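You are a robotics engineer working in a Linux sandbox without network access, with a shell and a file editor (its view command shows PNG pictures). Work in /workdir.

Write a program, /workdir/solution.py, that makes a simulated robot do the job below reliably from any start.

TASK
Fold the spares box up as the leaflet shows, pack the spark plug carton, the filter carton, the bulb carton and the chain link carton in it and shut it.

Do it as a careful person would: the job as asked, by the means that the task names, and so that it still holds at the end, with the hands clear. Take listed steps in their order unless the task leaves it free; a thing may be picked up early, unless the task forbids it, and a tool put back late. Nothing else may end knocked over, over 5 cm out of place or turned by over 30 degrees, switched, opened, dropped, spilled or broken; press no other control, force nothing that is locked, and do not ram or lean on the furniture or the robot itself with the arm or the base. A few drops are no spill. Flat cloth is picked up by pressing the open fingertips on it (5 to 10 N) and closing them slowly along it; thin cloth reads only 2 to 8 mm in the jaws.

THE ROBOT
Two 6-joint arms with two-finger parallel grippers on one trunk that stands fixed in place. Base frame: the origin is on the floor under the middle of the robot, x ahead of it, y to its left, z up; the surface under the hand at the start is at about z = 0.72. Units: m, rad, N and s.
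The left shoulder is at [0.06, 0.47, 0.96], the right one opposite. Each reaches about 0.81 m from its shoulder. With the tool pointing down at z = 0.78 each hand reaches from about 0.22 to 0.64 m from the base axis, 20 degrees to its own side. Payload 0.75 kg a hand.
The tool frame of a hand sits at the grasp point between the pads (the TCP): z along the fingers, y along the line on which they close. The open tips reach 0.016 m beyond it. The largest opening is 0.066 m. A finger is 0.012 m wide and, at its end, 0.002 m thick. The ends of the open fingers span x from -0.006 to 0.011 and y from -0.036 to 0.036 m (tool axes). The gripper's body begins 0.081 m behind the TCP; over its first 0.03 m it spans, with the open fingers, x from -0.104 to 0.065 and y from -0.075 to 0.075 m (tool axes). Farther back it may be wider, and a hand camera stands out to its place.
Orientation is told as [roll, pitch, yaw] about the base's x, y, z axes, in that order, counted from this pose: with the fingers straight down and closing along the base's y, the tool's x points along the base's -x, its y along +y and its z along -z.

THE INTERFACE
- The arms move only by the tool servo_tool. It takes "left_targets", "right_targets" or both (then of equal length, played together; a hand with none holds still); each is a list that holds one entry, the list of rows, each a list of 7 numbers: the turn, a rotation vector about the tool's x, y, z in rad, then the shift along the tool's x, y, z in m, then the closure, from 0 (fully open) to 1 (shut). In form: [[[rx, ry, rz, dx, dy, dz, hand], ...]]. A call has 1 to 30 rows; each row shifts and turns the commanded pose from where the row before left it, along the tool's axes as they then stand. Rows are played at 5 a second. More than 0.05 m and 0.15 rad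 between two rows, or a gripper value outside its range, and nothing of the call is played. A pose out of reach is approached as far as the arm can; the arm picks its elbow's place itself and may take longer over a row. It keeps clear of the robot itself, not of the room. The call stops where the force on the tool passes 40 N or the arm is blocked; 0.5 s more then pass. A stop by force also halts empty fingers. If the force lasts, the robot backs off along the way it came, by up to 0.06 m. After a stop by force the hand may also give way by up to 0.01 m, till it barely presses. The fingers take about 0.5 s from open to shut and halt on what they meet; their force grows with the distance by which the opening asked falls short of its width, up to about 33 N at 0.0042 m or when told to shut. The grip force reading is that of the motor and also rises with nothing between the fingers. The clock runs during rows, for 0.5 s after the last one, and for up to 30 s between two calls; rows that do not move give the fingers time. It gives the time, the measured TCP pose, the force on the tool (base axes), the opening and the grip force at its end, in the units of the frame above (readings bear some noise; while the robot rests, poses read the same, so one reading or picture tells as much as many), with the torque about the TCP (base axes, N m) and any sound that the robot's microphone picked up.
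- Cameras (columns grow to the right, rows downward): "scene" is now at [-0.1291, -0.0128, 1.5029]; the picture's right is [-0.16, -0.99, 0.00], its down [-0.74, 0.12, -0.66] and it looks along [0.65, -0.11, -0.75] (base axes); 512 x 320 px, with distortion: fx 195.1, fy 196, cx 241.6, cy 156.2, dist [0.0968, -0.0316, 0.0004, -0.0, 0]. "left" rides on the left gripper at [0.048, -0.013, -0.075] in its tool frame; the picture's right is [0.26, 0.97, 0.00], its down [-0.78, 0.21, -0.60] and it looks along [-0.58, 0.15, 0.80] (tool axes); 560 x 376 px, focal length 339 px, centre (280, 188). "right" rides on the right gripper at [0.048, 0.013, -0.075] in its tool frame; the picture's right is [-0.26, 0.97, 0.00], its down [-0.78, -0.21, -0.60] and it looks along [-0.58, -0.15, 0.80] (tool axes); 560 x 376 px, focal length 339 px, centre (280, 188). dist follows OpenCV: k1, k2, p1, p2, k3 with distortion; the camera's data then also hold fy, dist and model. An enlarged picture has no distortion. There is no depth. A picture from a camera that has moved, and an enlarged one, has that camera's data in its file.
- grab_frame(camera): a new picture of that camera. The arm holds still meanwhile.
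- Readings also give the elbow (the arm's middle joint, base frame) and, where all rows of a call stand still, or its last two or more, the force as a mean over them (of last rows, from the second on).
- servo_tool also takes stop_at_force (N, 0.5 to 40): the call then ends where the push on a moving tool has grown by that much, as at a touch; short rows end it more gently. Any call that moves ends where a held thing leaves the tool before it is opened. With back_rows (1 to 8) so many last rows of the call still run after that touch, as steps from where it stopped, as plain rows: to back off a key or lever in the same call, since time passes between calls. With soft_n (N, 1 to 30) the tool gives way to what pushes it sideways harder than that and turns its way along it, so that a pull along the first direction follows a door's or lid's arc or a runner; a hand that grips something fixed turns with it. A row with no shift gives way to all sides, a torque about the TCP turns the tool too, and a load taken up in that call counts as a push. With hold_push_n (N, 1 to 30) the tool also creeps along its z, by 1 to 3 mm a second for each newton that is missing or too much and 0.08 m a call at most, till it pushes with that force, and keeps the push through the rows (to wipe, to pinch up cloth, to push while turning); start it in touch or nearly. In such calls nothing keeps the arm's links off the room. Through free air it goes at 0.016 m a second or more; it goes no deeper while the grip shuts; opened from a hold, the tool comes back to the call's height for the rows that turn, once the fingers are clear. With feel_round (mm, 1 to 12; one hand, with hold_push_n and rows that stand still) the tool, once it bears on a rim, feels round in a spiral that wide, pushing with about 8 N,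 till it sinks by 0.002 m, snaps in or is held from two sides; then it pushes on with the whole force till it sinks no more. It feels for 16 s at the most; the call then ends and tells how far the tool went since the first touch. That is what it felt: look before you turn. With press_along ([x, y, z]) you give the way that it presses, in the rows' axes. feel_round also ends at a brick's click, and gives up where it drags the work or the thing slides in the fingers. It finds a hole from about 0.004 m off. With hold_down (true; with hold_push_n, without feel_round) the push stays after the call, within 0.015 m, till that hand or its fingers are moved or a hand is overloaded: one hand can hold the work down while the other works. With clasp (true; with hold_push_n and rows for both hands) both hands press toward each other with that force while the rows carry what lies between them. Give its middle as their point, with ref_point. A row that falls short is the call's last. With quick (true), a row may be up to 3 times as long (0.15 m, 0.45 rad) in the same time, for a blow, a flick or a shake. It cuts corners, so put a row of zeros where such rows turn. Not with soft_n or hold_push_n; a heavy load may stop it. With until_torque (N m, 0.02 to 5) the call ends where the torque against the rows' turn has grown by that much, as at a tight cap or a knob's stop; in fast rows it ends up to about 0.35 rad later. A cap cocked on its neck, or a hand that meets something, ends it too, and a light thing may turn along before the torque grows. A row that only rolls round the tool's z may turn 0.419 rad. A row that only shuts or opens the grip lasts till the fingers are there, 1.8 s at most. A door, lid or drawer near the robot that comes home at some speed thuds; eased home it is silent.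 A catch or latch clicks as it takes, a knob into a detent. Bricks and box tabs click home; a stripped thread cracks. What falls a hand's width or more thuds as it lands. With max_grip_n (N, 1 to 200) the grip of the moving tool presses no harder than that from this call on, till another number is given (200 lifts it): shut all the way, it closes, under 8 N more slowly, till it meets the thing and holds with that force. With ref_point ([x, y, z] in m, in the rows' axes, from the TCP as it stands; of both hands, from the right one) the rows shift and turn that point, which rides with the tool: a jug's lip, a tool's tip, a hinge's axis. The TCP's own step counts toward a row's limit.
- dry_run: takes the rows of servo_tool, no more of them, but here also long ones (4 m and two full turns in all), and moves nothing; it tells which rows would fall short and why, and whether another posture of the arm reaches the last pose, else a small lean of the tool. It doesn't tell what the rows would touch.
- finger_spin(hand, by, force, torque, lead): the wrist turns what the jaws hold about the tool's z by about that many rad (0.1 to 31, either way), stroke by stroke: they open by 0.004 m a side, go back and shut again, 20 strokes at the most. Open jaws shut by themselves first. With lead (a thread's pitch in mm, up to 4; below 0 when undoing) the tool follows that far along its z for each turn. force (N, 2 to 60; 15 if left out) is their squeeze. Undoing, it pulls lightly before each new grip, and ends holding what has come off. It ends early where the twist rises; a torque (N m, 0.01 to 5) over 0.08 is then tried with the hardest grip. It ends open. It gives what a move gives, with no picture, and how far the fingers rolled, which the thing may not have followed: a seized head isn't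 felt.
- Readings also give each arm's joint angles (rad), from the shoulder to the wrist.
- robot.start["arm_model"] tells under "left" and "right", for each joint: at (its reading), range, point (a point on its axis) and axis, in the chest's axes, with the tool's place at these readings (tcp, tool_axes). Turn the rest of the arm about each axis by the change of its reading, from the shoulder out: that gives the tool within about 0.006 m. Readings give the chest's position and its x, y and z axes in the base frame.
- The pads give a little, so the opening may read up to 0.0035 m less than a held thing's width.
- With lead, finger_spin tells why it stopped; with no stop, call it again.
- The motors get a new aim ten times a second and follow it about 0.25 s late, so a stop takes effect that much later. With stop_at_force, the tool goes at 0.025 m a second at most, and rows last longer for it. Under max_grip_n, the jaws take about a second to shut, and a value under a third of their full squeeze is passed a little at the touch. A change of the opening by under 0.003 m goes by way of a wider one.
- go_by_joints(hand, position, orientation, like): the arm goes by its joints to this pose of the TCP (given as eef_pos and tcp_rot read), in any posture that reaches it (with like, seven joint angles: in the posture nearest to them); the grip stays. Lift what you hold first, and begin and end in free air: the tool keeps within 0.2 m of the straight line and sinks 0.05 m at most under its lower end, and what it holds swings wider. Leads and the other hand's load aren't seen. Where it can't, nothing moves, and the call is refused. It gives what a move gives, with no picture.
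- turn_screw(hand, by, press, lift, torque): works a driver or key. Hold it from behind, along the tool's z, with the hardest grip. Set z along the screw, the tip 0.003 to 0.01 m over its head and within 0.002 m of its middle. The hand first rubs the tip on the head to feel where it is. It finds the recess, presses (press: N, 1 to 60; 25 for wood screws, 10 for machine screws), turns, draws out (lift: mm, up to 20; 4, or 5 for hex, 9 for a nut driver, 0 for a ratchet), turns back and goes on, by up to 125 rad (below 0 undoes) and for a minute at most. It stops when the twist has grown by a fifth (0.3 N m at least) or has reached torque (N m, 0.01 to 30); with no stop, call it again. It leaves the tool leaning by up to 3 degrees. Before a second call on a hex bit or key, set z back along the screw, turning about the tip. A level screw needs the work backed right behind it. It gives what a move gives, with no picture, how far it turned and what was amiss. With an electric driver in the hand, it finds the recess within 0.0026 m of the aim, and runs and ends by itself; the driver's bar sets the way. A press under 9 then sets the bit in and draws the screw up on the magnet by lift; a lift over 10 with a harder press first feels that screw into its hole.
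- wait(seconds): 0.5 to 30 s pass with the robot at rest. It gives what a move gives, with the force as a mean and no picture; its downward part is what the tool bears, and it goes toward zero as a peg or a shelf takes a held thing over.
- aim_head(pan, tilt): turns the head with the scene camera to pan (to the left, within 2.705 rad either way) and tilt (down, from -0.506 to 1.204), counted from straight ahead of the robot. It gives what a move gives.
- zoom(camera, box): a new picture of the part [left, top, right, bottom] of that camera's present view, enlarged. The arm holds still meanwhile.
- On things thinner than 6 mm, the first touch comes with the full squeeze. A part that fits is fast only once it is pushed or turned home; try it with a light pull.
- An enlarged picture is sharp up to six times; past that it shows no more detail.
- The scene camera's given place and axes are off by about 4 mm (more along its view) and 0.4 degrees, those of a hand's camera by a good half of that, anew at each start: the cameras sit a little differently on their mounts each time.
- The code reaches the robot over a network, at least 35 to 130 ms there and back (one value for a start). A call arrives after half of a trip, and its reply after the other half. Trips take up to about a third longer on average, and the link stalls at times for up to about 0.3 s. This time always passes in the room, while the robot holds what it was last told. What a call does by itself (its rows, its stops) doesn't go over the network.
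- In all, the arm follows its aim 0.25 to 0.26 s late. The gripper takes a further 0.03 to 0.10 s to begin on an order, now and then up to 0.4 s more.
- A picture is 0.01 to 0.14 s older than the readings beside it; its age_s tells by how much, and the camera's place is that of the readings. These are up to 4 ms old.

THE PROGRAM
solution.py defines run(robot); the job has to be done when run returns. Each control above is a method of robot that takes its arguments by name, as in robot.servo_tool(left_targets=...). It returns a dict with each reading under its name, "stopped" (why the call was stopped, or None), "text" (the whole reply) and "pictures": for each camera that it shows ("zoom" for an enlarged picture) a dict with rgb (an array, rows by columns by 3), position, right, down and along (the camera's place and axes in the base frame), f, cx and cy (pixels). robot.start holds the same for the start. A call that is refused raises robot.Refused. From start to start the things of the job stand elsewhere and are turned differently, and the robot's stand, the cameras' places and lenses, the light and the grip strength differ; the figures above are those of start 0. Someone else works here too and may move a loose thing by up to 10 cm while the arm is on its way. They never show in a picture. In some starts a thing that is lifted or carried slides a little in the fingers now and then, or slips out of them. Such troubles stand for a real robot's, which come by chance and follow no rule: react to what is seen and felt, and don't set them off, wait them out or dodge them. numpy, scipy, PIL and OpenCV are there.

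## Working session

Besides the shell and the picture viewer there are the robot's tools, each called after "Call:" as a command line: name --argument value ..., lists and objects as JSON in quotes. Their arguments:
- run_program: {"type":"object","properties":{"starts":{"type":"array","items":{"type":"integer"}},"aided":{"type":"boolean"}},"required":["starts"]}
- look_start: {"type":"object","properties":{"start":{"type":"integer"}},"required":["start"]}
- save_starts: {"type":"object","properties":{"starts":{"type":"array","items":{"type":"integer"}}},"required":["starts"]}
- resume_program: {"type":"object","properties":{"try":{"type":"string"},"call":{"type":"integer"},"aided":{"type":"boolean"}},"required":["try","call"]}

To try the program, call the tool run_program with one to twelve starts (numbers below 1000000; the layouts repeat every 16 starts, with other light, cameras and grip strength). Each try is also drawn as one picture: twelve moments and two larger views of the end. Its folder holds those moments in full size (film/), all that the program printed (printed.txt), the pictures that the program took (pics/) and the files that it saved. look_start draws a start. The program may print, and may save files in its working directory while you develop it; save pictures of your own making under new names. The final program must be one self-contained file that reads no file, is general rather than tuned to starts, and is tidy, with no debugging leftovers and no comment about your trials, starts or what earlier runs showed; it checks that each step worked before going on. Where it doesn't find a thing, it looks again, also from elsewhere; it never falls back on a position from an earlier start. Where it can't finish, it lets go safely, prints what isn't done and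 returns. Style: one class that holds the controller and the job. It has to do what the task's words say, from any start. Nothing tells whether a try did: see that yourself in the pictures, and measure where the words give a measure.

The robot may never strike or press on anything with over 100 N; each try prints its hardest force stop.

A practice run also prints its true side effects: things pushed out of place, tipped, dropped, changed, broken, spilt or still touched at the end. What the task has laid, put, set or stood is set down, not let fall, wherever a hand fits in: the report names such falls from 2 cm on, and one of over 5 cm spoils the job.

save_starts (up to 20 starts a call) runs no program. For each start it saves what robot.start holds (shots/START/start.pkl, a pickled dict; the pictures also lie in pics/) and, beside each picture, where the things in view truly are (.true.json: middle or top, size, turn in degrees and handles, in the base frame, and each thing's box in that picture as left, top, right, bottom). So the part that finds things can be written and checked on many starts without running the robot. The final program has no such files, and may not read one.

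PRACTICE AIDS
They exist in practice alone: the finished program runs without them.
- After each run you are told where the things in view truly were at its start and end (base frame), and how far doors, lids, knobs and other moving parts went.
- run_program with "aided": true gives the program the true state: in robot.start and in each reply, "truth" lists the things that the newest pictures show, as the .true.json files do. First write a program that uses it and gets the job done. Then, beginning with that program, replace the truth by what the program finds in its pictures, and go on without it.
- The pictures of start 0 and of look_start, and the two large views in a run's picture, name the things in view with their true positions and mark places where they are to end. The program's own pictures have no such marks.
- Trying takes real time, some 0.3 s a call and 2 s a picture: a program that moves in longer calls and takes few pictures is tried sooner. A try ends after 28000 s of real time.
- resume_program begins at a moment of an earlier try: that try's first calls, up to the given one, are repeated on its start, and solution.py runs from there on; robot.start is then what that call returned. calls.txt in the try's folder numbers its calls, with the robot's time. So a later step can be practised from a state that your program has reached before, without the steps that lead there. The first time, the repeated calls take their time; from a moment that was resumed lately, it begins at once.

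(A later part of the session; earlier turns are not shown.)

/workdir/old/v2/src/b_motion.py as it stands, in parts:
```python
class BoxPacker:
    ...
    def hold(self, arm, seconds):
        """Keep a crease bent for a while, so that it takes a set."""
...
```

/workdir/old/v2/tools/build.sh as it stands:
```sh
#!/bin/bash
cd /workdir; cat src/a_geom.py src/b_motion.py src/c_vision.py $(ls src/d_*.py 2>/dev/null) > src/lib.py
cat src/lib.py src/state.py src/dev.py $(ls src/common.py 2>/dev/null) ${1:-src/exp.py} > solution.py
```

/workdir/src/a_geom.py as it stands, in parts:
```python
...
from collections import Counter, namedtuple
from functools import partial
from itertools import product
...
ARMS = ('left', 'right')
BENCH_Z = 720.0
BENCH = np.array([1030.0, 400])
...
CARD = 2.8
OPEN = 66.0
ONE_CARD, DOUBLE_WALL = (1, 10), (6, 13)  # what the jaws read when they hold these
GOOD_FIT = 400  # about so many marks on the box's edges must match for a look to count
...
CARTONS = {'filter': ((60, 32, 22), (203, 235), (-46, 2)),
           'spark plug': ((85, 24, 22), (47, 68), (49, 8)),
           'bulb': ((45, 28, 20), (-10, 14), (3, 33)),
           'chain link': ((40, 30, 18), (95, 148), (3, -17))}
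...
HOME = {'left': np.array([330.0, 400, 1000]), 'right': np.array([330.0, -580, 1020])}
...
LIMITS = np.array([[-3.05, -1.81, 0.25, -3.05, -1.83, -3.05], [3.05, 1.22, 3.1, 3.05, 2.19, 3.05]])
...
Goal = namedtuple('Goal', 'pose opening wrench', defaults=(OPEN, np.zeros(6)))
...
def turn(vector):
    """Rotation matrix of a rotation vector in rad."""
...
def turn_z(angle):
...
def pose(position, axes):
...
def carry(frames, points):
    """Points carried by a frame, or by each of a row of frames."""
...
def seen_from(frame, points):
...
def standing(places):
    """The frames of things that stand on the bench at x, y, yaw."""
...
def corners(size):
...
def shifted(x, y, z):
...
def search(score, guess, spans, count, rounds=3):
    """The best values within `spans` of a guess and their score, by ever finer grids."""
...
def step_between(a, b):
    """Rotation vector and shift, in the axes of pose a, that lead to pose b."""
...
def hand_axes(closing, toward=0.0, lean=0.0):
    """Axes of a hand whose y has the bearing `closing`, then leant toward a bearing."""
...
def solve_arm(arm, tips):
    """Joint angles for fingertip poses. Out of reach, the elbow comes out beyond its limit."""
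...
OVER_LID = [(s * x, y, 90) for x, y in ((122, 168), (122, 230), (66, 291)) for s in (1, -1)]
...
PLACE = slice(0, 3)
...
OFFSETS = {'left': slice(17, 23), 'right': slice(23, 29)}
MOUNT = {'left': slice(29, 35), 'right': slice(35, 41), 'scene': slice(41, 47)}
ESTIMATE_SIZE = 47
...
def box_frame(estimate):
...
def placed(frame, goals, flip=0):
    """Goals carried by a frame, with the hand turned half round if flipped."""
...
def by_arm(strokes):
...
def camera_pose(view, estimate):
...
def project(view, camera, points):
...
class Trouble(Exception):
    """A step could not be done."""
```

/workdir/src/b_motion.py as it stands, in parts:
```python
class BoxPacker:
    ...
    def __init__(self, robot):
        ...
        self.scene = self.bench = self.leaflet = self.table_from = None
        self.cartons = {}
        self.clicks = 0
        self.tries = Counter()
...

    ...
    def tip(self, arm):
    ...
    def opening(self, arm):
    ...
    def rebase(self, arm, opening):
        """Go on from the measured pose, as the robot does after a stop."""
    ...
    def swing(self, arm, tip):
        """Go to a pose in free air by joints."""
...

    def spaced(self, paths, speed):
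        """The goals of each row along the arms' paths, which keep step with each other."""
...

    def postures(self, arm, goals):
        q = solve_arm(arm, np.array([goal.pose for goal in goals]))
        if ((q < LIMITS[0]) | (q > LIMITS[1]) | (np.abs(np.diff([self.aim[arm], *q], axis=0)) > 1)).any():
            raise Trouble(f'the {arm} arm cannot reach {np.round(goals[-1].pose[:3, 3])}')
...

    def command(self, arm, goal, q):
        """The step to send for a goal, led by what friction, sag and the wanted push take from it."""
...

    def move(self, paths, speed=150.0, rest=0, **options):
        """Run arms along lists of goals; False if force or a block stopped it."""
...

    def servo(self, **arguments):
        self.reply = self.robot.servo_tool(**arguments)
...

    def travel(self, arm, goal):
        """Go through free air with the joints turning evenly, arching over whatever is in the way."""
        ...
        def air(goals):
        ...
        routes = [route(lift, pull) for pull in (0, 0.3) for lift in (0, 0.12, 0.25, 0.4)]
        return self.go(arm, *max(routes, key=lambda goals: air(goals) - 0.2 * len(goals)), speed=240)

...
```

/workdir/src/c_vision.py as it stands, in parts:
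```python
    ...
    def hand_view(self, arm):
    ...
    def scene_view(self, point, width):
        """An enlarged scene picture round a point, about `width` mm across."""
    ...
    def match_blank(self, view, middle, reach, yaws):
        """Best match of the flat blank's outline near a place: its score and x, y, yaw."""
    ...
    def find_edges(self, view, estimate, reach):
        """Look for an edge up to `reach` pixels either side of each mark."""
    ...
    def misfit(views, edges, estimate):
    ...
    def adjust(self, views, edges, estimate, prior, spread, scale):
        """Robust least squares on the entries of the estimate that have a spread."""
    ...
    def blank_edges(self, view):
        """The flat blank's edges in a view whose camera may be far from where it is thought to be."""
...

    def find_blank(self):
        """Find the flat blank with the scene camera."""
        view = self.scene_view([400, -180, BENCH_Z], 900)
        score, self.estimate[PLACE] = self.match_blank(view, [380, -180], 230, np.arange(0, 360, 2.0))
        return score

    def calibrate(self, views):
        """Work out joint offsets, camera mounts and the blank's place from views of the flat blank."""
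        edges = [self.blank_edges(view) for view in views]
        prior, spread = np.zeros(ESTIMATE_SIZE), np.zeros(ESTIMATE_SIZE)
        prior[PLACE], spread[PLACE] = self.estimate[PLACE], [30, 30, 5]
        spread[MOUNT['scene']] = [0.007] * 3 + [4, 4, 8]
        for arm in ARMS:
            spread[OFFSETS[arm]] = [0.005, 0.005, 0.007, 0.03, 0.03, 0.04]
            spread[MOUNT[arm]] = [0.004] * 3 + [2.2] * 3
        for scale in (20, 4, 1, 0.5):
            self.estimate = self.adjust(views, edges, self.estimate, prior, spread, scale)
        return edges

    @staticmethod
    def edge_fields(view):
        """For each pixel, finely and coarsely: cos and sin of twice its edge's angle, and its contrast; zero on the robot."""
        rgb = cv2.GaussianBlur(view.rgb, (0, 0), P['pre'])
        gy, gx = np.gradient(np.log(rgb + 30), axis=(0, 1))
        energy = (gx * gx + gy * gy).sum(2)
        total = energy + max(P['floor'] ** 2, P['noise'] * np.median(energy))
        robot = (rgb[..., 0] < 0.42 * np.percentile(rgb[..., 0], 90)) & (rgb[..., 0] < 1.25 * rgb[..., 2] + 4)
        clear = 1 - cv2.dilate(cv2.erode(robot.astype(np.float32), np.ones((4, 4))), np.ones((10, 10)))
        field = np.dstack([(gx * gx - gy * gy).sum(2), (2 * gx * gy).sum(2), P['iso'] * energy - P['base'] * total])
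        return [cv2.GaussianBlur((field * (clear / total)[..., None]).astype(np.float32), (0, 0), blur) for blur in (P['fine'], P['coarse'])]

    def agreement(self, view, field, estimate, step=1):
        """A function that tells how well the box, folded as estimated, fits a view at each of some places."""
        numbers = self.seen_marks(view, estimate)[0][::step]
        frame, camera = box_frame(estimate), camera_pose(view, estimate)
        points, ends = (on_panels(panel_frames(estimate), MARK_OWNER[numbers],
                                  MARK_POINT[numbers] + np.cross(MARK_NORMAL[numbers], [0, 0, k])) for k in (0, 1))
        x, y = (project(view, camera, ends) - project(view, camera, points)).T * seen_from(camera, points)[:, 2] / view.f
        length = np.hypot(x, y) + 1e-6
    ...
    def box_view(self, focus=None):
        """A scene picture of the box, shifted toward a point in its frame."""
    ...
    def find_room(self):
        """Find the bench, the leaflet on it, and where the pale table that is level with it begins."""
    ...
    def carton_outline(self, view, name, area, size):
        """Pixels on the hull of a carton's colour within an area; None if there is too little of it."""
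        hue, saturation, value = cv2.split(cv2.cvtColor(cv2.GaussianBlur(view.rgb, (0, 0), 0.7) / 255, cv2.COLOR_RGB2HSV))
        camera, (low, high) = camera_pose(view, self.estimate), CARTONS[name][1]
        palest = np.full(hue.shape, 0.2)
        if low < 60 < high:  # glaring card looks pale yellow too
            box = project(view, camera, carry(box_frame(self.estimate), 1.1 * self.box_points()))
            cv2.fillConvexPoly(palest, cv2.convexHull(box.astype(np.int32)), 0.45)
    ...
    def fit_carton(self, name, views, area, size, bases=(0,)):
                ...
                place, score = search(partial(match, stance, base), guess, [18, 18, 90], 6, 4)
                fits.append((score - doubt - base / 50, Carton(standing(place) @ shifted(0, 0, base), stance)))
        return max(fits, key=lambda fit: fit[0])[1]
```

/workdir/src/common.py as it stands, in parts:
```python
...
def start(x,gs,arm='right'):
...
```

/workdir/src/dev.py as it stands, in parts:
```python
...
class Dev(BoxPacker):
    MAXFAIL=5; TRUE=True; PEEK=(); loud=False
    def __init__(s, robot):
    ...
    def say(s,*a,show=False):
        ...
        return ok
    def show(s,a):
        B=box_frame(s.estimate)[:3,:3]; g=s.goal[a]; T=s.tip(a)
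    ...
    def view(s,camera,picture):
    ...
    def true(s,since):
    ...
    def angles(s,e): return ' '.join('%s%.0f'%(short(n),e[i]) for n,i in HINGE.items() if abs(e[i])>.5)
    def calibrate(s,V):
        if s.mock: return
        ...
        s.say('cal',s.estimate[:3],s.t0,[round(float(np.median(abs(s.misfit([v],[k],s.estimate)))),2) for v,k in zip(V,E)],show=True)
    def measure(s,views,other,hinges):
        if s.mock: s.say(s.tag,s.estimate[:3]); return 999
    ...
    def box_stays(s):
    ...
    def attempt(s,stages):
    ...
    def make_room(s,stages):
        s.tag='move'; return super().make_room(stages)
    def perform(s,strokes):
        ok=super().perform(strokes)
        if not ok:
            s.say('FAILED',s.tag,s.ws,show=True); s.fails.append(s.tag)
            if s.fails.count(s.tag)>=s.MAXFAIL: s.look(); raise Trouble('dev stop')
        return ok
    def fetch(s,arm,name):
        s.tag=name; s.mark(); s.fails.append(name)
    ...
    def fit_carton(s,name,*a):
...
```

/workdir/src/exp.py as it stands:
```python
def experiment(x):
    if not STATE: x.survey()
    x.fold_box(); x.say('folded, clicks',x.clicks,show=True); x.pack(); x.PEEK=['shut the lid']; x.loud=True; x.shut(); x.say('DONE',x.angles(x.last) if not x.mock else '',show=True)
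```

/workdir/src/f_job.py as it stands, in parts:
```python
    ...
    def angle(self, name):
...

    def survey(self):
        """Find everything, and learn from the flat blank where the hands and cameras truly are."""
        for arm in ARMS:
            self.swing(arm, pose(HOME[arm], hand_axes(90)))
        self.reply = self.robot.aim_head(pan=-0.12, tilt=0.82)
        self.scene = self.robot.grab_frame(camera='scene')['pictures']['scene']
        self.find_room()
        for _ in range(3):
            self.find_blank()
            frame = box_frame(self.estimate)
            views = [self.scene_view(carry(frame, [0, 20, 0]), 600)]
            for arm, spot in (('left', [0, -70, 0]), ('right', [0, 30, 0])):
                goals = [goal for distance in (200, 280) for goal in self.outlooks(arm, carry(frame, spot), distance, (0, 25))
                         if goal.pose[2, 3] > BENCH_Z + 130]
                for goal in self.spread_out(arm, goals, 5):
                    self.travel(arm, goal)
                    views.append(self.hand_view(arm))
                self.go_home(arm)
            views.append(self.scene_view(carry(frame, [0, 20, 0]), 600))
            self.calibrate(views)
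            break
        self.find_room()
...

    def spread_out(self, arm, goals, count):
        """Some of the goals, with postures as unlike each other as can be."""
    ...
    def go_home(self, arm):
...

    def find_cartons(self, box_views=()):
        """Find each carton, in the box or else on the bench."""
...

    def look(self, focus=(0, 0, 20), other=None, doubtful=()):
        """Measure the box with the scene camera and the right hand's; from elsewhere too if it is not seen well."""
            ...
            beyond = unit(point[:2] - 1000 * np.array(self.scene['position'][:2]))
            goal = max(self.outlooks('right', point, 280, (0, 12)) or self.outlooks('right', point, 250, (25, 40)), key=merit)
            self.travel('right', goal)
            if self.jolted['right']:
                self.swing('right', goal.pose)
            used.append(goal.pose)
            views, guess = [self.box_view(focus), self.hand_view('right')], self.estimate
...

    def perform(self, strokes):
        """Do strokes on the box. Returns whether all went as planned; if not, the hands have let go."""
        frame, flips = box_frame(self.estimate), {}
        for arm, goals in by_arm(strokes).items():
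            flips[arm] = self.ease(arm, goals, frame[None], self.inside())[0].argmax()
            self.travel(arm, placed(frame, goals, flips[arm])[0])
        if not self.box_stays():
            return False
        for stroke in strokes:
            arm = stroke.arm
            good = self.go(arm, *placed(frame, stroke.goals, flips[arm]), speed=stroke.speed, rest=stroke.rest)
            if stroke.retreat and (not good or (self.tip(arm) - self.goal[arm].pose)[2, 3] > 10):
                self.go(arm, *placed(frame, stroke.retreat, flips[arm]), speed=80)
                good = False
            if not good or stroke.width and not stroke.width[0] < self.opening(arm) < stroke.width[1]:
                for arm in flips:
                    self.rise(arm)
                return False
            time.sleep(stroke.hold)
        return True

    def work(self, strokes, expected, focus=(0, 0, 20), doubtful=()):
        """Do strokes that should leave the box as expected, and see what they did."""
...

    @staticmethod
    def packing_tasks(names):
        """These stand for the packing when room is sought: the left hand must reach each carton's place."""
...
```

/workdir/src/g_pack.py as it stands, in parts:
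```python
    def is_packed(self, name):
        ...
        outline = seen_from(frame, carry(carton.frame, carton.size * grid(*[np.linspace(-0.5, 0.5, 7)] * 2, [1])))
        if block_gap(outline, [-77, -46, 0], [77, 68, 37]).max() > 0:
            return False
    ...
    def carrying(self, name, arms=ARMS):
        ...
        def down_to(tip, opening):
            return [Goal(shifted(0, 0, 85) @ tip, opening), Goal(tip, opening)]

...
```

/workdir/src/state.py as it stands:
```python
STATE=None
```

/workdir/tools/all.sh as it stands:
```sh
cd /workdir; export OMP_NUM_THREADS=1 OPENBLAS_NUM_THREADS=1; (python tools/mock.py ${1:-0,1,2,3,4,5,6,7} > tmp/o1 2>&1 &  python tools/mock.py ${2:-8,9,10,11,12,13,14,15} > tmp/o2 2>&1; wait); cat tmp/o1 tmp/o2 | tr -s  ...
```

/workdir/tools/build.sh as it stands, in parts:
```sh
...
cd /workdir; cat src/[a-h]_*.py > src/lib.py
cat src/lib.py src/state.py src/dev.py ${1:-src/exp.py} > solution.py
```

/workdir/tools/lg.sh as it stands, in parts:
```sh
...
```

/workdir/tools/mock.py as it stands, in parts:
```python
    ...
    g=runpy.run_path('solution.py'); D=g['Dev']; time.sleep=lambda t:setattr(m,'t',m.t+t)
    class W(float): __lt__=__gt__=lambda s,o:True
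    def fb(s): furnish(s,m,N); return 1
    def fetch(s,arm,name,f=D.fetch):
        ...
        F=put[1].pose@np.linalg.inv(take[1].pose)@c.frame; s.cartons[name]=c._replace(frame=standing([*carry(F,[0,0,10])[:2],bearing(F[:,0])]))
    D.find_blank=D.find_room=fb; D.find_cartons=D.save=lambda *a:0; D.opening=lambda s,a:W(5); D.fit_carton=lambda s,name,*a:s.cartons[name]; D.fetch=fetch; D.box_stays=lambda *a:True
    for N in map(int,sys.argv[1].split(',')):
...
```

```bash
cd /workdir && cat tools/t_cart.py | head -20; cat > tools/cv.py <<'E'
"""cv.py NAME RUN:N,N[:b] ... carton outlines in logged views (b: box area)"""
import sys; sys.path.insert(0,'tools')
from looks import *
name=[n for n in CARTONS if n.startswith(sys.argv[1])][0]; ims=[]
for a in sys.argv[2:]:
    r,ns,*b=a.split(':'); L=load(r); x=BoxPacker.__new__(BoxPacker); x.bench=pickle.loads(L['marks'][min(L['marks'])])[0]['bench']
    for e in L['views']:
        if str(e['n']) in ns.split(','):
            x.estimate=e['est']; v=e['view']; o=x.carton_outline(v,name,*((box_frame(x.estimate),(170,135)) if b else (x.bench,BENCH+60))); im=v.rgb.astype('uint8')
            if o is not None: cv2.polylines(im,[np.int32(o)],True,(255,0,255),1)
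            ims.append(im)
sheet(ims,4,448,294)
E
python tools/cv.py sp 059_start25:330,331:b 059_start25:314 059_start29:307
```

```text
import sys; sys.path.insert(0,'tools')
from ov import *
from rooms import room
E={}
for r in sys.argv[1:]:
    b=room(int(glob.glob('runs/'+r+'*')[0].split('start')[1])%16); last=-99
    for e in load(r)['views']:
        v=e['view']; b.estimate=e['est']
        if not b.estimate[17:].any() or (r=='056' and e['n']>260): continue
        for n in CARTONS:
            t=e['truth'].get(n+' carton')
            if not t: continue
            F=standing([*1000*np.array(t['centre'][:2]),t['yaw']]); p=project(v,camera_pose(v,b.estimate),carry(F,corners(np.array(CARTONS[n][0]))))
            if (p<0).any() or (p>v.rgb.shape[1::-1]).any(): continue
            c=b.fit_carton(n,[v],b.bench,BENCH+60)
            d=np.r_[(c.frame-F)[:2,3],(bearing(c.frame[:,0])-t['yaw']+90)%180-90,c.size[2]-CARTONS[n][0][2]] if c else np.full(4,99)
            E.setdefault((n,v.camera),[]).append(abs(d))
            if abs(d).max()>9 or d[3]: print(r,e['n'],v.camera,n,d)
for k,v in sorted(E.items()): print(k,len(v),np.median(v,0))
```

View /workdir/tmp/m.png

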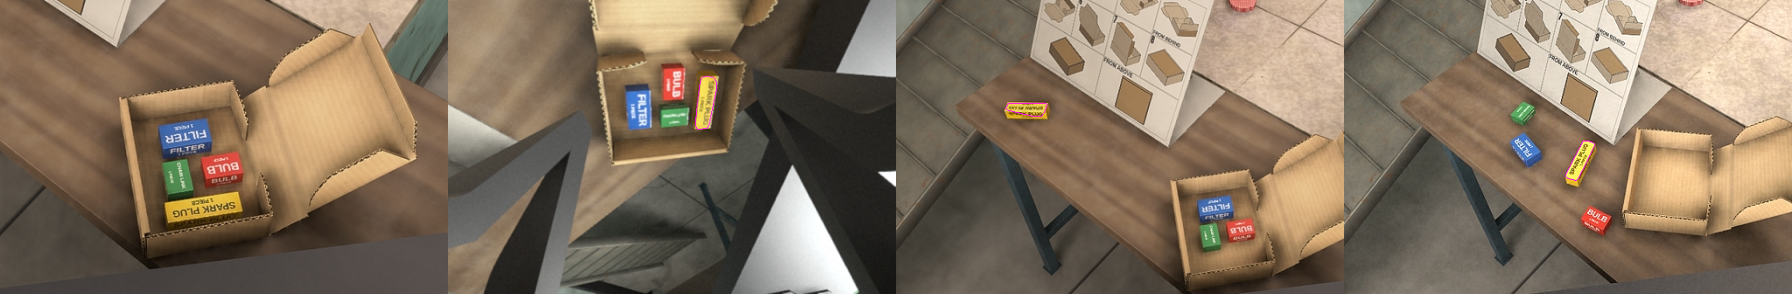

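```bash
cd /workdir && cat > tools/t_wb.py <<'E'
import sys; sys.path.insert(0,'tools')
from looks import *
for r in sys.argv[1:]:
    L=load(r); d=pickle.loads(L['marks'][min(L['marks'])])[0]; est=[e['est'] for e in L['views'] if e['est'][17:].any()][0]; G={}
    for e in L['views'][2:14]:
        v=e['view']; m=cv2.erode(BoxPacker.silhouette(v,est),np.ones((9,9)))>0; p=v.rgb[m]; p=p[(p[:,0]>1.2*p[:,2])&(p[:,0]>120)]; f=(p[:,0]>250).mean(); p=p[p[:,0]<250]
        G.setdefault(v.camera,[]).append(np.median(p/p[:,:1],0))
    for cam in G:
        g=np.array([1,.83,.59])/np.median(G[cam],0); Y=[]; C=[]; O={n:[] for n in CARTONS}
        for e in L['views']:
            v=e['view']
            if v.camera!=cam or e['tag'] not in CARTONS: continue
            hsv=cv2.cvtColor(np.float32(cv2.GaussianBlur(v.rgb,(0,0),.7)*g/255),cv2.COLOR_RGB2HSV); al=np.zeros(v.rgb.shape[:2],'u1')
            for n in CARTONS:
                t=e['truth'].get(n+' carton')
                if t:
                    F=standing([*1000*np.array(t['centre'][:2])+d['t0'][:2],t['yaw']]); m=al*0; cv2.fillConvexPoly(m,cv2.convexHull(np.int32(project(v,camera_pose(v,e['est']),carry(F,corners(np.array(CARTONS[n][0])))))),1); al|=cv2.dilate(m,np.ones((15,15)))
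                    p=hsv[cv2.erode(m,np.ones((7,7)))>0]; O[n].append(p[(p[:,1]*p[:,2]>.2)])
            p=hsv[(BoxPacker.silhouette(v,e['est'])>0)&(al==0)]; C.append(p[p[:,1]*p[:,2]>.15])
        C=np.vstack(C); O={n:np.vstack(o+[np.zeros((1,3))]) for n,o in O.items()}; Y=O['spark plug']; k=lambda p:p[:,0]+40*p[:,1]
        print(r[-2:],cam[0],(100*np.median(G[cam],0)[1:]).round(),(100*np.std(G[cam],0)[1:]).round(),'card h',np.percentile(C[:,0],[50,99.9]).round(),'k',np.percentile(k(C),[50,99.9]).round(),'| yel h',np.percentile(Y[:,0],[10,50,95]).round(),'k',np.percentile(k(Y),[10,50]).round(),*[np.percentile((O[n][:,0]+60)%360-60,[10,50,80]).round() for n in ('filter','bulb','chain link')])
E
python tools/t_wb.py 059_start16 059_start25 059_start28 059_start29 | sed 's/\. / /g; s/\.\]/]/g' | tr -s ' '
```

```text
16 s [85 63] [0 0] card h [34 43] k [51 58] | yel h [39 46 51] k [71 75] [215 216 218] [ 6 8 11] [112 120 122]
16 l [89 66] [3 2] card h [39 49] k [54 62] | yel h [41 51 52] k [68 71] [212 213 219] [ 5 7 11] [107 115 118]
16 r [88 66] [2 2] card h [32 42] k [51 58] | yel h [36 45 49] k [66 71] [214 216 217] [ 6 8 12] [106 116 119]
25 s [81 58] [0 0] card h [34 39] k [52 57] | yel h [39 46 51] k [70 74] [216 217 218] [ 5 7 10] [115 121 123]
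25 l [88 67] [1 1] card h [33 38] k [52 56] | yel h [42 50 54] k [63 76] [215 216 218] [ 5 6 10] [108 118 119]
25 r [88 67] [1 1] card h [33 41] k [52 56] | yel h [40 46 50] k [68 74] [215 217 219] [ 6 7 10] [112 120 122]
28 s [88 67] [0 0] card h [34 43] k [51 57] | yel h [40 48 53] k [71 78] [212 216 218] [ 6 8 12] [114 123 124]
28 l [87 63] [0 0] card h [36 43] k [55 57] | yel h [43 49 55] k [66 76] [0 0 0] [0 0 0] [121 126 126]
28 r [85 61] [0 1] card h [34 40] k [52 58] | yel h [42 46 50] k [71 75] [216 217 218] [5 6 8] [120 126 127]
29 s [82 60] [0 0] card h [34 42] k [51 56] | yel h [38 48 57] k [70 78] [213 216 217] [ 6 8 11] [118 123 124]
29 l [83 60] [0 0] card h [34 50] k [53 62] | yel h [51 59 60] k [76 79] [215 217 219] [0 0 0] [121 126 126]
29 r [85 63] [1 1] card h [34 47] k [52 60] | yel h [38 49 57] k [71 77] [214 216 219] [ 6 7 11] [ 12 120 123]
```

```bash
cd /workdir && python - <<'E'
import sys; sys.path.insert(0,'tools'); from ed import *
sub('src/a_geom.py',("(47, 68)","(36, 70)"))
sub('src/b_motion.py',("        self.cartons = {}\n","        self.cartons, self.balance = {}, {}\n"))
sub('src/c_vision.py',("""        hue, saturation, value = cv2.split(cv2.cvtColor(cv2.GaussianBlur(view.rgb, (0, 0), 0.7) / 255, cv2.COLOR_RGB2HSV))
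""","""        rgb = np.float32(cv2.GaussianBlur(view.rgb, (0, 0), 0.7) * self.balance[view.camera] / 255)
        hue, saturation, value = cv2.split(cv2.cvtColor(rgb, cv2.COLOR_RGB2HSV))
"""),("""        if low < 60 < high:  # glaring card looks pale yellow too
""","""        if low < 60 < high:  # yellow must be told from the card, which is paler or browner
"""),("""0.45)
        rays =""","""0.42)
            palest = np.maximum(palest, (64 - hue) / 40)
        rays ="""))
between('src/c_vision.py',"    def find_blank(","    @staticmethod\n    def edge_fields",'''    def find_blank(self):
        """Find the flat blank with the scene camera, which turns to look round if need be."""
        for pan in (-0.12, -0.45, 0.2):
            self.reply = self.robot.aim_head(pan=pan, tilt=0.82)
            self.scene = self.robot.grab_frame(camera='scene')['pictures']['scene']
            middle = turn_z(pan) @ [410, -130, BENCH_Z]
            score, place = self.match_blank(self.scene_view(middle, 900), middle[:2], 230, np.arange(0, 360, 2.0))
            if score > 0.13:
                self.estimate = np.r_[place, self.estimate[3:]]
                return
        raise Trouble('the flat box is not to be seen')

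    def calibrate(self, views):
        """Work out joint offsets, camera mounts and colour casts from views of the flat blank; False if they disagree."""
        prior, spread = np.zeros(ESTIMATE_SIZE), np.zeros(ESTIMATE_SIZE)
        prior[PLACE], spread[PLACE] = self.estimate[PLACE], [30, 30, 5]
        spread[MOUNT['scene']] = [0.007] * 3 + [4, 4, 8]
        for arm in ARMS:
            spread[OFFSETS[arm]] = [0.005, 0.005, 0.007, 0.03, 0.03, 0.04]
            spread[MOUNT[arm]] = [0.004] * 3 + [2.2] * 3
        estimate, edges = prior, [self.blank_edges(view) for view in views]
        for scale in (20, 4, 1, 0.5):
            estimate = self.adjust(views, edges, estimate, prior, spread, scale)
        for reach in (5, 3):
            edges = [self.find_edges(view, estimate, reach) for view in views]
            estimate = self.adjust(views, edges, estimate, prior, spread, reach / 5)
        self.misfits = [np.median(np.abs(np.r_[self.misfit([view], [found], estimate), 9])) for view, found in zip(views, edges)]
        if np.percentile(self.misfits, 75) > 1.2:
            return False
        self.estimate = estimate
        for camera in MOUNT:
            card = np.vstack([view.rgb[self.silhouette(view, estimate) > 0] for view in views if view.camera == camera])
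            card = card[card[:, 0] > np.maximum(1.15 * card[:, 2], 0.6 * card[:, 0].max())]
            card = card[card[:, 0] <= max(250, np.percentile(card[:, 0], 5))]
            self.balance[camera] = CARD_COLOUR / np.median(card / card[:, :1], 0)
        return True

''')
sub('src/a_geom.py',("OPEN = 66.0\n","CARD_COLOUR = np.array([1, 0.83, 0.59])\nOPEN = 66.0\n"))
between('src/f_job.py',"    def survey(","    def spread_out",'''    def survey(self):
        """Find everything, and learn from the flat blank where the hands and cameras truly are."""
        for arm in ARMS:
            self.swing(arm, pose(HOME[arm], hand_axes(90)))
        for extra in range(4):
            self.find_blank()
            self.find_room()
            frame, views = box_frame(self.estimate), [self.box_view()]
            for arm, spot in (('left', [0, -70, 0]), ('right', [0, 30, 0])):
                goals = [goal for distance in (200, 280) for goal in self.outlooks(arm, carry(frame, spot), distance, (0, 25))
                         if goal.pose[2, 3] > BENCH_Z + 130]
                for goal in self.spread_out(arm, goals or self.outlooks(arm, carry(frame, spot), 380, (15, 30)), 5 + extra):
                    self.travel(arm, goal)
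                    views.append(self.hand_view(arm))
                self.go_home(arm)
            if self.box_stays() and self.calibrate(views + [self.box_view()]):
                self.find_room()
                return self.find_cartons()
        raise Trouble('the cameras do not agree on where the box is')

''')
sub('src/f_job.py',('''        q = solve_arm(arm, np.array([goal.pose for goal in goals]))
        chosen''','''        if len(goals) <= count:
            return goals
        q = solve_arm(arm, np.array([goal.pose for goal in goals]))
        chosen'''))
between('src/f_job.py',"    def find_cartons(","    def look(",'''    def glance(self, arm, point, distance, like):
        """A hand's picture of a point, from a posture near some joint angles: a list of one view, or of none."""
        goals = self.outlooks(arm, point, distance, (0, 15, 28))
        if not goals:
            return []
        self.travel(arm, min(goals, key=lambda goal: np.linalg.norm(solve_arm(arm, goal.pose) - like)))
        return [self.hand_view(arm)]

    def seek_carton(self, name):
        """Look along the bench with the hands' cameras for a carton that the scene camera does not show."""
        for arm, spots in (('left', (150, 350, -50)), ('right', (-100, -300, 80))):
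            for along in spots:
                views = self.glance(arm, carry(self.bench, [along, 60, 0]), 260, self.aim[arm])
                carton = self.fit_in_box(name, views) or self.fit_carton(name, views, self.bench, BENCH + 60)
                if carton:
                    break
            self.go_home(arm)
            if carton:
                return carton
        raise Trouble(f'the {name} carton is not to be seen')

    def fit_in_box(self, name, views):
        return self.fit_carton(name, views, box_frame(self.estimate), (170, 135), (CARD, CARD + 21))

    def find_cartons(self, box_views=()):
        """Find each carton, in the box or else on the bench."""
        views = [self.scene_view(carry(self.bench, [150, 60, 0]), 900)]
        for name in CARTONS:
            self.cartons[name] = (self.fit_in_box(name, box_views) or self.fit_carton(name, views, self.bench, BENCH + 60)
                                  or self.seek_carton(name))

''')
between('src/f_job.py',"    def perform(","    def work(",'''    def perform(self, strokes):
        """Do strokes on the box. Returns whether all went as planned; if not, the hands have let go."""
        frame, flips = box_frame(self.estimate), {}
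        for arm, goals in by_arm(strokes).items():
            flips[arm] = self.ease(arm, goals, frame[None], self.inside())[0].argmax()
            self.travel(arm, placed(frame, goals, flips[arm])[0])
        if not self.box_stays():
            return False
        for stroke in strokes:
            arm = stroke.arm
            good = self.go(arm, *placed(frame, stroke.goals, flips[arm]), speed=stroke.speed, rest=stroke.rest)
            if stroke.retreat and (not good or (self.tip(arm) - self.goal[arm].pose)[2, 3] > 10):
                self.go(arm, *placed(frame, stroke.retreat, flips[arm]), speed=80)
                good = False
            if not good or stroke.width and not stroke.width[0] < self.opening(arm) < stroke.width[1]:
                for arm in flips:
                    self.rise(arm)
                return False
            time.sleep(stroke.hold)
        return True

''')
sub('src/f_job.py',("""            goal = max(self.outlooks('right', point, 280, (0, 12)) or self.outlooks('right', point, 250, (25, 40)), key=merit)
            self.travel('right', goal)
            if self.jolted['right']:
                self.swing('right', goal.pose)
""","""            goals = self.outlooks('right', point, 280, (0, 12)) or self.outlooks('right', point, 330, (15, 30))
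            goal = max(goals, key=merit, default=Goal(pose(HOME['right'], hand_axes(90))))
            self.travel('right', goal)
"""))
between('src/b_motion.py',"    def spaced(","    def command(",'''    def spaced(self, arm, goals, speed):
        """The goal of each row on the way through some goals."""
        rows = []
        for a, b in zip((self.goal[arm], *goals), goals):
            rotation, shift = step_between(a.pose, b.pose)
            count = max(1, np.linalg.norm(shift) / (speed / 5), np.linalg.norm(rotation) / min(0.11, speed / 500),
                        abs(b.opening - a.opening) / 25, np.linalg.norm(b.wrench[:3] - a.wrench[:3]) / 6)
            rows += [Goal(a.pose @ pose(s * shift, turn(s * rotation)), a.opening + s * (b.opening - a.opening),
                          a.wrench + s * (b.wrench - a.wrench))
                     for s in np.linspace(0, 1, int(np.ceil(count - 1e-6)) + 1)[1:]]
        return rows

''')
between('src/b_motion.py',"    def move(","    def travel(",'''    def servo(self, arm, rows):
        self.reply = self.robot.servo_tool(**{arm + '_targets': [rows]})
        self.clicks += self.reply['text'].count('click')

    def go(self, arm, *goals, speed=150.0, rest=0):
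        """Run an arm through some goals; False if they are out of reach, it is stopped, or it loses its hold."""
        goals = self.spaced(arm, goals, speed) + [goals[-1]] * rest
        q = solve_arm(arm, np.array([goal.pose for goal in goals]))
        low, high = np.minimum(LIMITS[0], self.aim[arm] - 0.02), np.maximum(LIMITS[1], self.aim[arm] + 0.02)
        if ((q < low) | (q > high) | (np.abs(np.diff([self.aim[arm], *q], axis=0)) > 1)).any():
            return False
        done = 0
        while done < len(goals):
            rows, numbers = [], []
            while done < len(goals) and len(rows) < 27:
                rotation, shift = self.command(arm, goals[done], q[done])
                parts = 1 + int(max(np.linalg.norm(rotation) / 0.148, np.linalg.norm(shift) / 49))
                closure = np.clip(1 - goals[done].opening / OPEN, 0, 1)
                rows += [np.r_[rotation / parts, shift @ turn(rotation * n / parts) / (1000 * parts), closure].tolist()
                         for n in range(parts)]
                numbers += [done] * parts
                done += 1
            self.servo(arm, rows)
            if self.reply['stopped']:
                self.rebase(arm, self.goal[arm].opening)
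                self.jolted[arm] = True
                row = re.search(r'row (\\d+).*left the tool', self.reply['stopped'])
                if not row or self.opening(arm) < 1:
                    return False
                done = numbers[min(int(row.group(1)), len(rows)) - 1]  # a flap has only slid off an open finger
        return True

''')
between('src/b_motion.py',"        return self.go(arm, *max(routes",None,'''        arrived = self.go(arm, *max(routes, key=lambda goals: air(goals) - 0.2 * len(goals)), speed=240)
        if arrived and self.jolted[arm]:
            with suppress(self.robot.Refused):
                self.swing(arm, goal.pose)
        return arrived

    def rise(self, arm, opening=None):
        """Let go of whatever the hand holds and take it up and away."""
        now = self.goal[arm].pose
        loose = Goal(shifted(0, 0, 2) @ now, opening or min(OPEN, self.opening(arm) + 20))
        self.go(arm, loose, rest=2)
        return any(self.go(arm, loose._replace(pose=shifted(0, 0, up) @ now @ shifted(0, 0, -back)), speed=90)
                   for back, up in ((20, 90), (60, 50), (90, 0), (40, 0)))

''')
sub('src/f_job.py',("""            self.travel(arm, placed(frame, goals, flips[arm])[0])
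""","""            if not self.travel(arm, placed(frame, goals, flips[arm])[0]):
                self.rise(arm)
                return False
"""))
sub('src/a_geom.py',("from functools","from contextlib import suppress\nfrom functools"))
between('src/g_pack.py',"    def fetch(",None,'''    def close_look(self, arm, name):
        """Find a carton again with the hand that is to take it, and return the way to carry it, if there is one."""
        for _ in range(3):
            way, before = self.carrying(name, [arm]), self.cartons[name].frame
            views = self.glance(arm, carry(before, [0, 0, 15]), 125, solve_arm(arm, way[1][0].pose)) if way else []
            if way and not views and self.travel(arm, Goal(way[1][0].pose)):
                views = [self.hand_view(arm)]
            carton = self.fit_carton(name, views, before, (300, 300), [before[2, 3] - BENCH_Z])
            if not carton:
                return None
            self.cartons[name] = carton
            if np.linalg.norm((carton.frame - before)[:3, 3]) < 12:
                break
        return self.carrying(name, [arm])

    def fetch(self, arm, name):
        """Take a carton and set it in the box; if the box is no longer there, set it back."""
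        way = self.close_look(arm, name)
        if not way:
            return
        _, take, put, width = way

        def bring(move, goal, **options):
            return move(arm, goal._replace(opening=0), **options) and abs(self.opening(arm) - width) < 6

        if not (self.travel(arm, take[0]) and self.go(arm, take[1], speed=90) and bring(self.go, take[1], rest=4)):
            self.rise(arm, max(width, self.opening(arm)) + 8)
            return
        if not (bring(self.go, take[0], speed=90) and bring(self.travel, put[0]) and self.box_stays()):
            put = take
        if self.opening(arm) > 10 and (put is not take or bring(self.travel, put[0])):
            bring(self.go, put[1], speed=70, rest=1)
        self.go(arm, self.goal[arm]._replace(opening=put[1].opening), rest=2)
        self.go(arm, put[0], speed=90)

    def pack(self):
        """Go on until a look shows all cartons lying in the box, and the box stands where it can be shut."""
        for _ in range(18):
            self.go_home('left')
            views = self.look()
            self.go_home('right')
            self.find_cartons(views)
            left_out = [name for name in CARTONS if not self.is_packed(name)]
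            if not left_out and self.room_for(self.shutting_task(), self.estimate[None, PLACE])[0] > 0:
                return
            left_out.sort(key=lambda name: (self.tries[name], np.linalg.norm(self.cartons[name].frame[:2, 3] - self.estimate[:2])))
            for name in left_out:
                way = self.carrying(name)
                if way:
                    self.tries[name] += 1
                    self.fetch(way[0], name)
                    break
            else:
                self.make_room([stage for stage in (self.packing_tasks(left_out), [self.shutting_task()]) if stage])
        raise Trouble(f'not in the box: {", ".join(left_out)}' if left_out else 'there is no room to shut the lid')

    def is_shut(self):
        """Whether the lid lies level and hides the cartons. Its print is as red as the bulb's carton."""
        views = [self.box_view(), self.hand_view('right')]
        return (self.angle('back') > 82 and self.angle('back') + self.angle('lid') > 175
                and not any(self.fit_in_box(name, views) for name in CARTONS if name != 'bulb'))

    def shut(self):
        for _ in range(6):
            self.attempt([[self.shutting_task()]])
            if self.is_shut():
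                return
        raise Trouble('the lid does not stay shut')

    def run(self):
        steps = [('finding the things', self.survey), ('folding the box', self.fold_box),
                 ('packing the cartons', self.pack), ('shutting the box', self.shut)]
        try:
            while steps:
                steps[0][1]()
                del steps[0]
            print('The box is folded, packed and shut.')
        except (Trouble, self.robot.Refused) as trouble:
            print(f'Not done: {", ".join(name for name, _ in steps)} ({trouble}).')
        for arm in ARMS:
            with suppress(self.robot.Refused):
                if self.tip(arm)[2, 3] < BENCH_Z + 100:
                    self.rise(arm)
                self.go_home(arm)
''')
sub('src/g_pack.py',("shifted(0, 0, 85)","shifted(0, 0, 72)"),("[-77, -46, 0], [77, 68, 37]","[-73, -46, 0], [73, 68, 37]"))
between('src/dev.py',"    def servo(","    def show(",'''    def servo(s,arm,rows):
        super().servo(arm,rows); r=s.reply
        s.calls.append(dict(tag=s.tag,n=s.robot.n,arms=[arm],r={k:v for k,v in r.items() if k not in('pictures','truth')},sent=dict(s.sent),aim=dict(s.aim),trend=dict(s.trend),goal={k:tuple(g) for k,g in s.goal.items()}))
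        snd=[l for l in r['text'].split('\\n') if 'heard' in l]
        if snd: s.say('   SOUND',snd,show='click' not in snd[0])
        if r['stopped']: s.say('   STOP',r['stopped'][11:60])
    def go(s,arm,*g,**k):
        n=s.robot.n; ok=super().go(arm,*g,**k)
        if n==s.robot.n: s.say('UNREACHABLE Error',s.tag,arm,g[-1].pose[:3,3],k,show=True)
        if k.get('rest',0)>=3 or k.get('speed')==60: s.ws.append(round(s.opening(arm),1))
        if s.loud and not s.mock: s.show(arm)
        if s.tag in s.PEEK and k.get('speed')!=240 and not s.mock:
            s.scene_view(carry(box_frame(s.estimate),[0,0,50]),380); t=s.true(s.robot.n); s.say('   peek',seen_from(box_frame(s.estimate),np.r_[t[:2],0])[:2],s.angles(np.where(abs(t-s.estimate[:17])>2.5,t,0)))
        return ok
''')
between('src/dev.py',"    def calibrate(","    def measure(",'''    def match_blank(s,*a):
        r=super().match_blank(*a)
        if a[2]>100: s.say('blank %.2f'%r[0],r[1])
        return r
    def calibrate(s,V):
        if s.mock: return True
        ok=super().calibrate(V); s.t0=0; s.t0=np.nan_to_num(s.estimate[:3]-s.true(0)[:3])
        s.say('cal',ok,s.t0,'%.2f %.2f'%(np.percentile(s.misfits,75),max(s.misfits)),show=True); return ok
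    def pack(s):
        s.say('folded, clicks',s.clicks,show=True); s.tag='pack'; super().pack()
''')
sub('src/dev.py',("s.say('FAILED',s.tag,s.ws,show=True)","s.say('FAILED',s.tag,s.ws,show=s.tag!='raise a side')"))
sub('tools/mock.py',("__lt__=__gt__=lambda s,o:True","__lt__=__gt__=lambda s,o:True; __sub__=lambda s,o:0"),("D.box_stays=","D.is_shut=lambda s:s.angle('lid')>80; D.box_stays="))
open('src/exp.py','w').write('''def experiment(x):
    if STATE: x.survey=int
    x.run()
''')
E
tools/build.sh; cat > tools/t_cal.py <<'E'
import sys; sys.path.insert(0,'tools')
from looks import *
for r in sys.argv[1:]:
    L=load(r); x=BoxPacker.__new__(BoxPacker); x.estimate=np.zeros(47); x.balance={}; sc=x.match_blank(L['views'][1]['view'],[390,-180],230,np.arange(0,360,2.))[0]; bad=x.match_blank(L['views'][1]['view'],[390,-180],230,np.arange(190,440,4.))[0]
    x.estimate=L['views'][2]['est'].copy(); ok=x.calibrate([e['view'] for e in L['views'][2:14]]); print(r,'%.2f %.2f'%(sc,bad),ok,np.array(x.misfits),np.degrees(x.estimate-L['views'][15]['est'])[26:29],[(100*b[2]).round() for b in x.balance.values()])
    E={}; d=pickle.loads(L['marks'][min(L['marks'])])[0]; x.bench=d['bench']
    for e in L['views'][15:]:
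        v=e['view']; x.estimate=e['est']
        for n in CARTONS:
            t=e['truth'].get(n+' carton')
            if not t or e['tag'] not in CARTONS: continue
            F=standing([*1000*np.array(t['centre'][:2])+d['t0'][:2],t['yaw']]); p=project(v,camera_pose(v,x.estimate),carry(F,corners(np.array(CARTONS[n][0]))))
            if (p<0).any() or (p>v.rgb.shape[1::-1]).any() or v.camera=='right': continue
            c=x.fit_in_box(n,[v]) or x.fit_carton(n,[v],x.bench,BENCH+60)
            E.setdefault(n[:2]+v.camera[0],[]).append(np.linalg.norm((c.frame-F)[:2,3]) if c else 99)
    print('  ',' '.join('%s %.0f/%.0f'%(k,np.median(v),max(v)) for k,v in sorted(E.items())))
E
(python tools/t_cal.py 059_start25 059_start28 059_start29 059_start22 & python tools/mock.py 22; wait)
```

```text
^^^^^^^^^^^^^^^^^^^^^^^^
  File "solution.py", line 572, in scene_view
    scene, size = self.scene, np.array(self.scene['rgb'].shape[1::-1])
                                       ~~~~~~~~~~^^^^^^^
TypeError: 'NoneType' object is not subscriptable


layout 22 t 0 cpu 0
059_start25 0.50 0.34 True [0.1 1.2 0.4 0.3 0.3 0.3 0.3 0.3 0.4 0.5 0.6 0.1] [0. 0. 0.] [np.float64(89.0), np.float64(88.0), np.float64(101.0)]
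   bul 8/13 bus 2/3 chl 1/2 chs 2/11 fil 2/2 fis 3/5 spl 3/17 sps 3/4
059_start28 0.37 0.21 True [0.1 0.6 0.8 0.2 0.3 0.3 0.3 0.3 0.1 0.4 0.3 0.1] [ 0.   0.  -0.1] [np.float64(93.0), np.float64(96.0), np.float64(88.0)]
   bus 3/18 chl 5/5 chs 4/12 fis 6/21 spl 6/6 sps 4/4
059_start29 0.42 0.26 True [0.1 0.3 0.3 0.4 0.3 0.3 0.4 0.2 0.2 0.4 0.2 0.1] [-0.  0. -0.] [np.float64(98.0), np.float64(93.0), np.float64(99.0)]
   bus 2/3 chl 99/99 chs 2/10 fil 1/2 fis 2/3 spl 1/2 sps 2/7
059_start22 0.33 0.21 True [0.1 0.2 0.2 0.3 0.2 0.3 0.3 0.3 0.2 0.2 0.4 0.1] [-0. -0. -0.] [np.float64(96.0), np.float64(98.0), np.float64(105.0)]
   
```

```bash
cd /workdir && python - <<'E'
import sys; sys.path.insert(0,'tools'); from ed import *
sub('src/c_vision.py',("score > 0.13","score > 0.2"),("base / 50","base / 20"))
sub('src/g_pack.py',("carton = self.fit_carton(name, views, before, (300, 300), [before[2, 3] - BENCH_Z])","carton = self.fit_carton(name, views, before, (300, 300), {min(base, CARD), base})"),("            views = self.glance(arm, carry(before","            base = before[2, 3] - BENCH_Z\n            views = self.glance(arm, carry(before"))
sub('tools/mock.py',("def fb(s): furnish","def fb(s): s.scene=m.start['pictures']['scene']; furnish"))
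sub('src/dev.py',("TRUE=True","TRUE=False"))
E
tools/build.sh
sh tools/all.sh 22,7 10,14
```

```text
(524 -302 127) (416 -302 127) (434 -302 226) (506 -248 100) (308 -104 217) (308 -104 181)	layout 22 t 936 cpu 49
(326 -248 166) (416 -302 112) (416 -248 22) (542 -302 112) (344 -68 184)	layout 7 t 898 cpu 47
(344 -194 153) (416 -230 117) (344 -266 -9) (290 -356 -63) (362 -68 -171)	layout 10 t 891 cpu 52
(326 -230 157) (416 -230 121) (380 -356 -32) (308 -410 -77) (344 -68 -176)	layout 14 t 945 cpu 51
```

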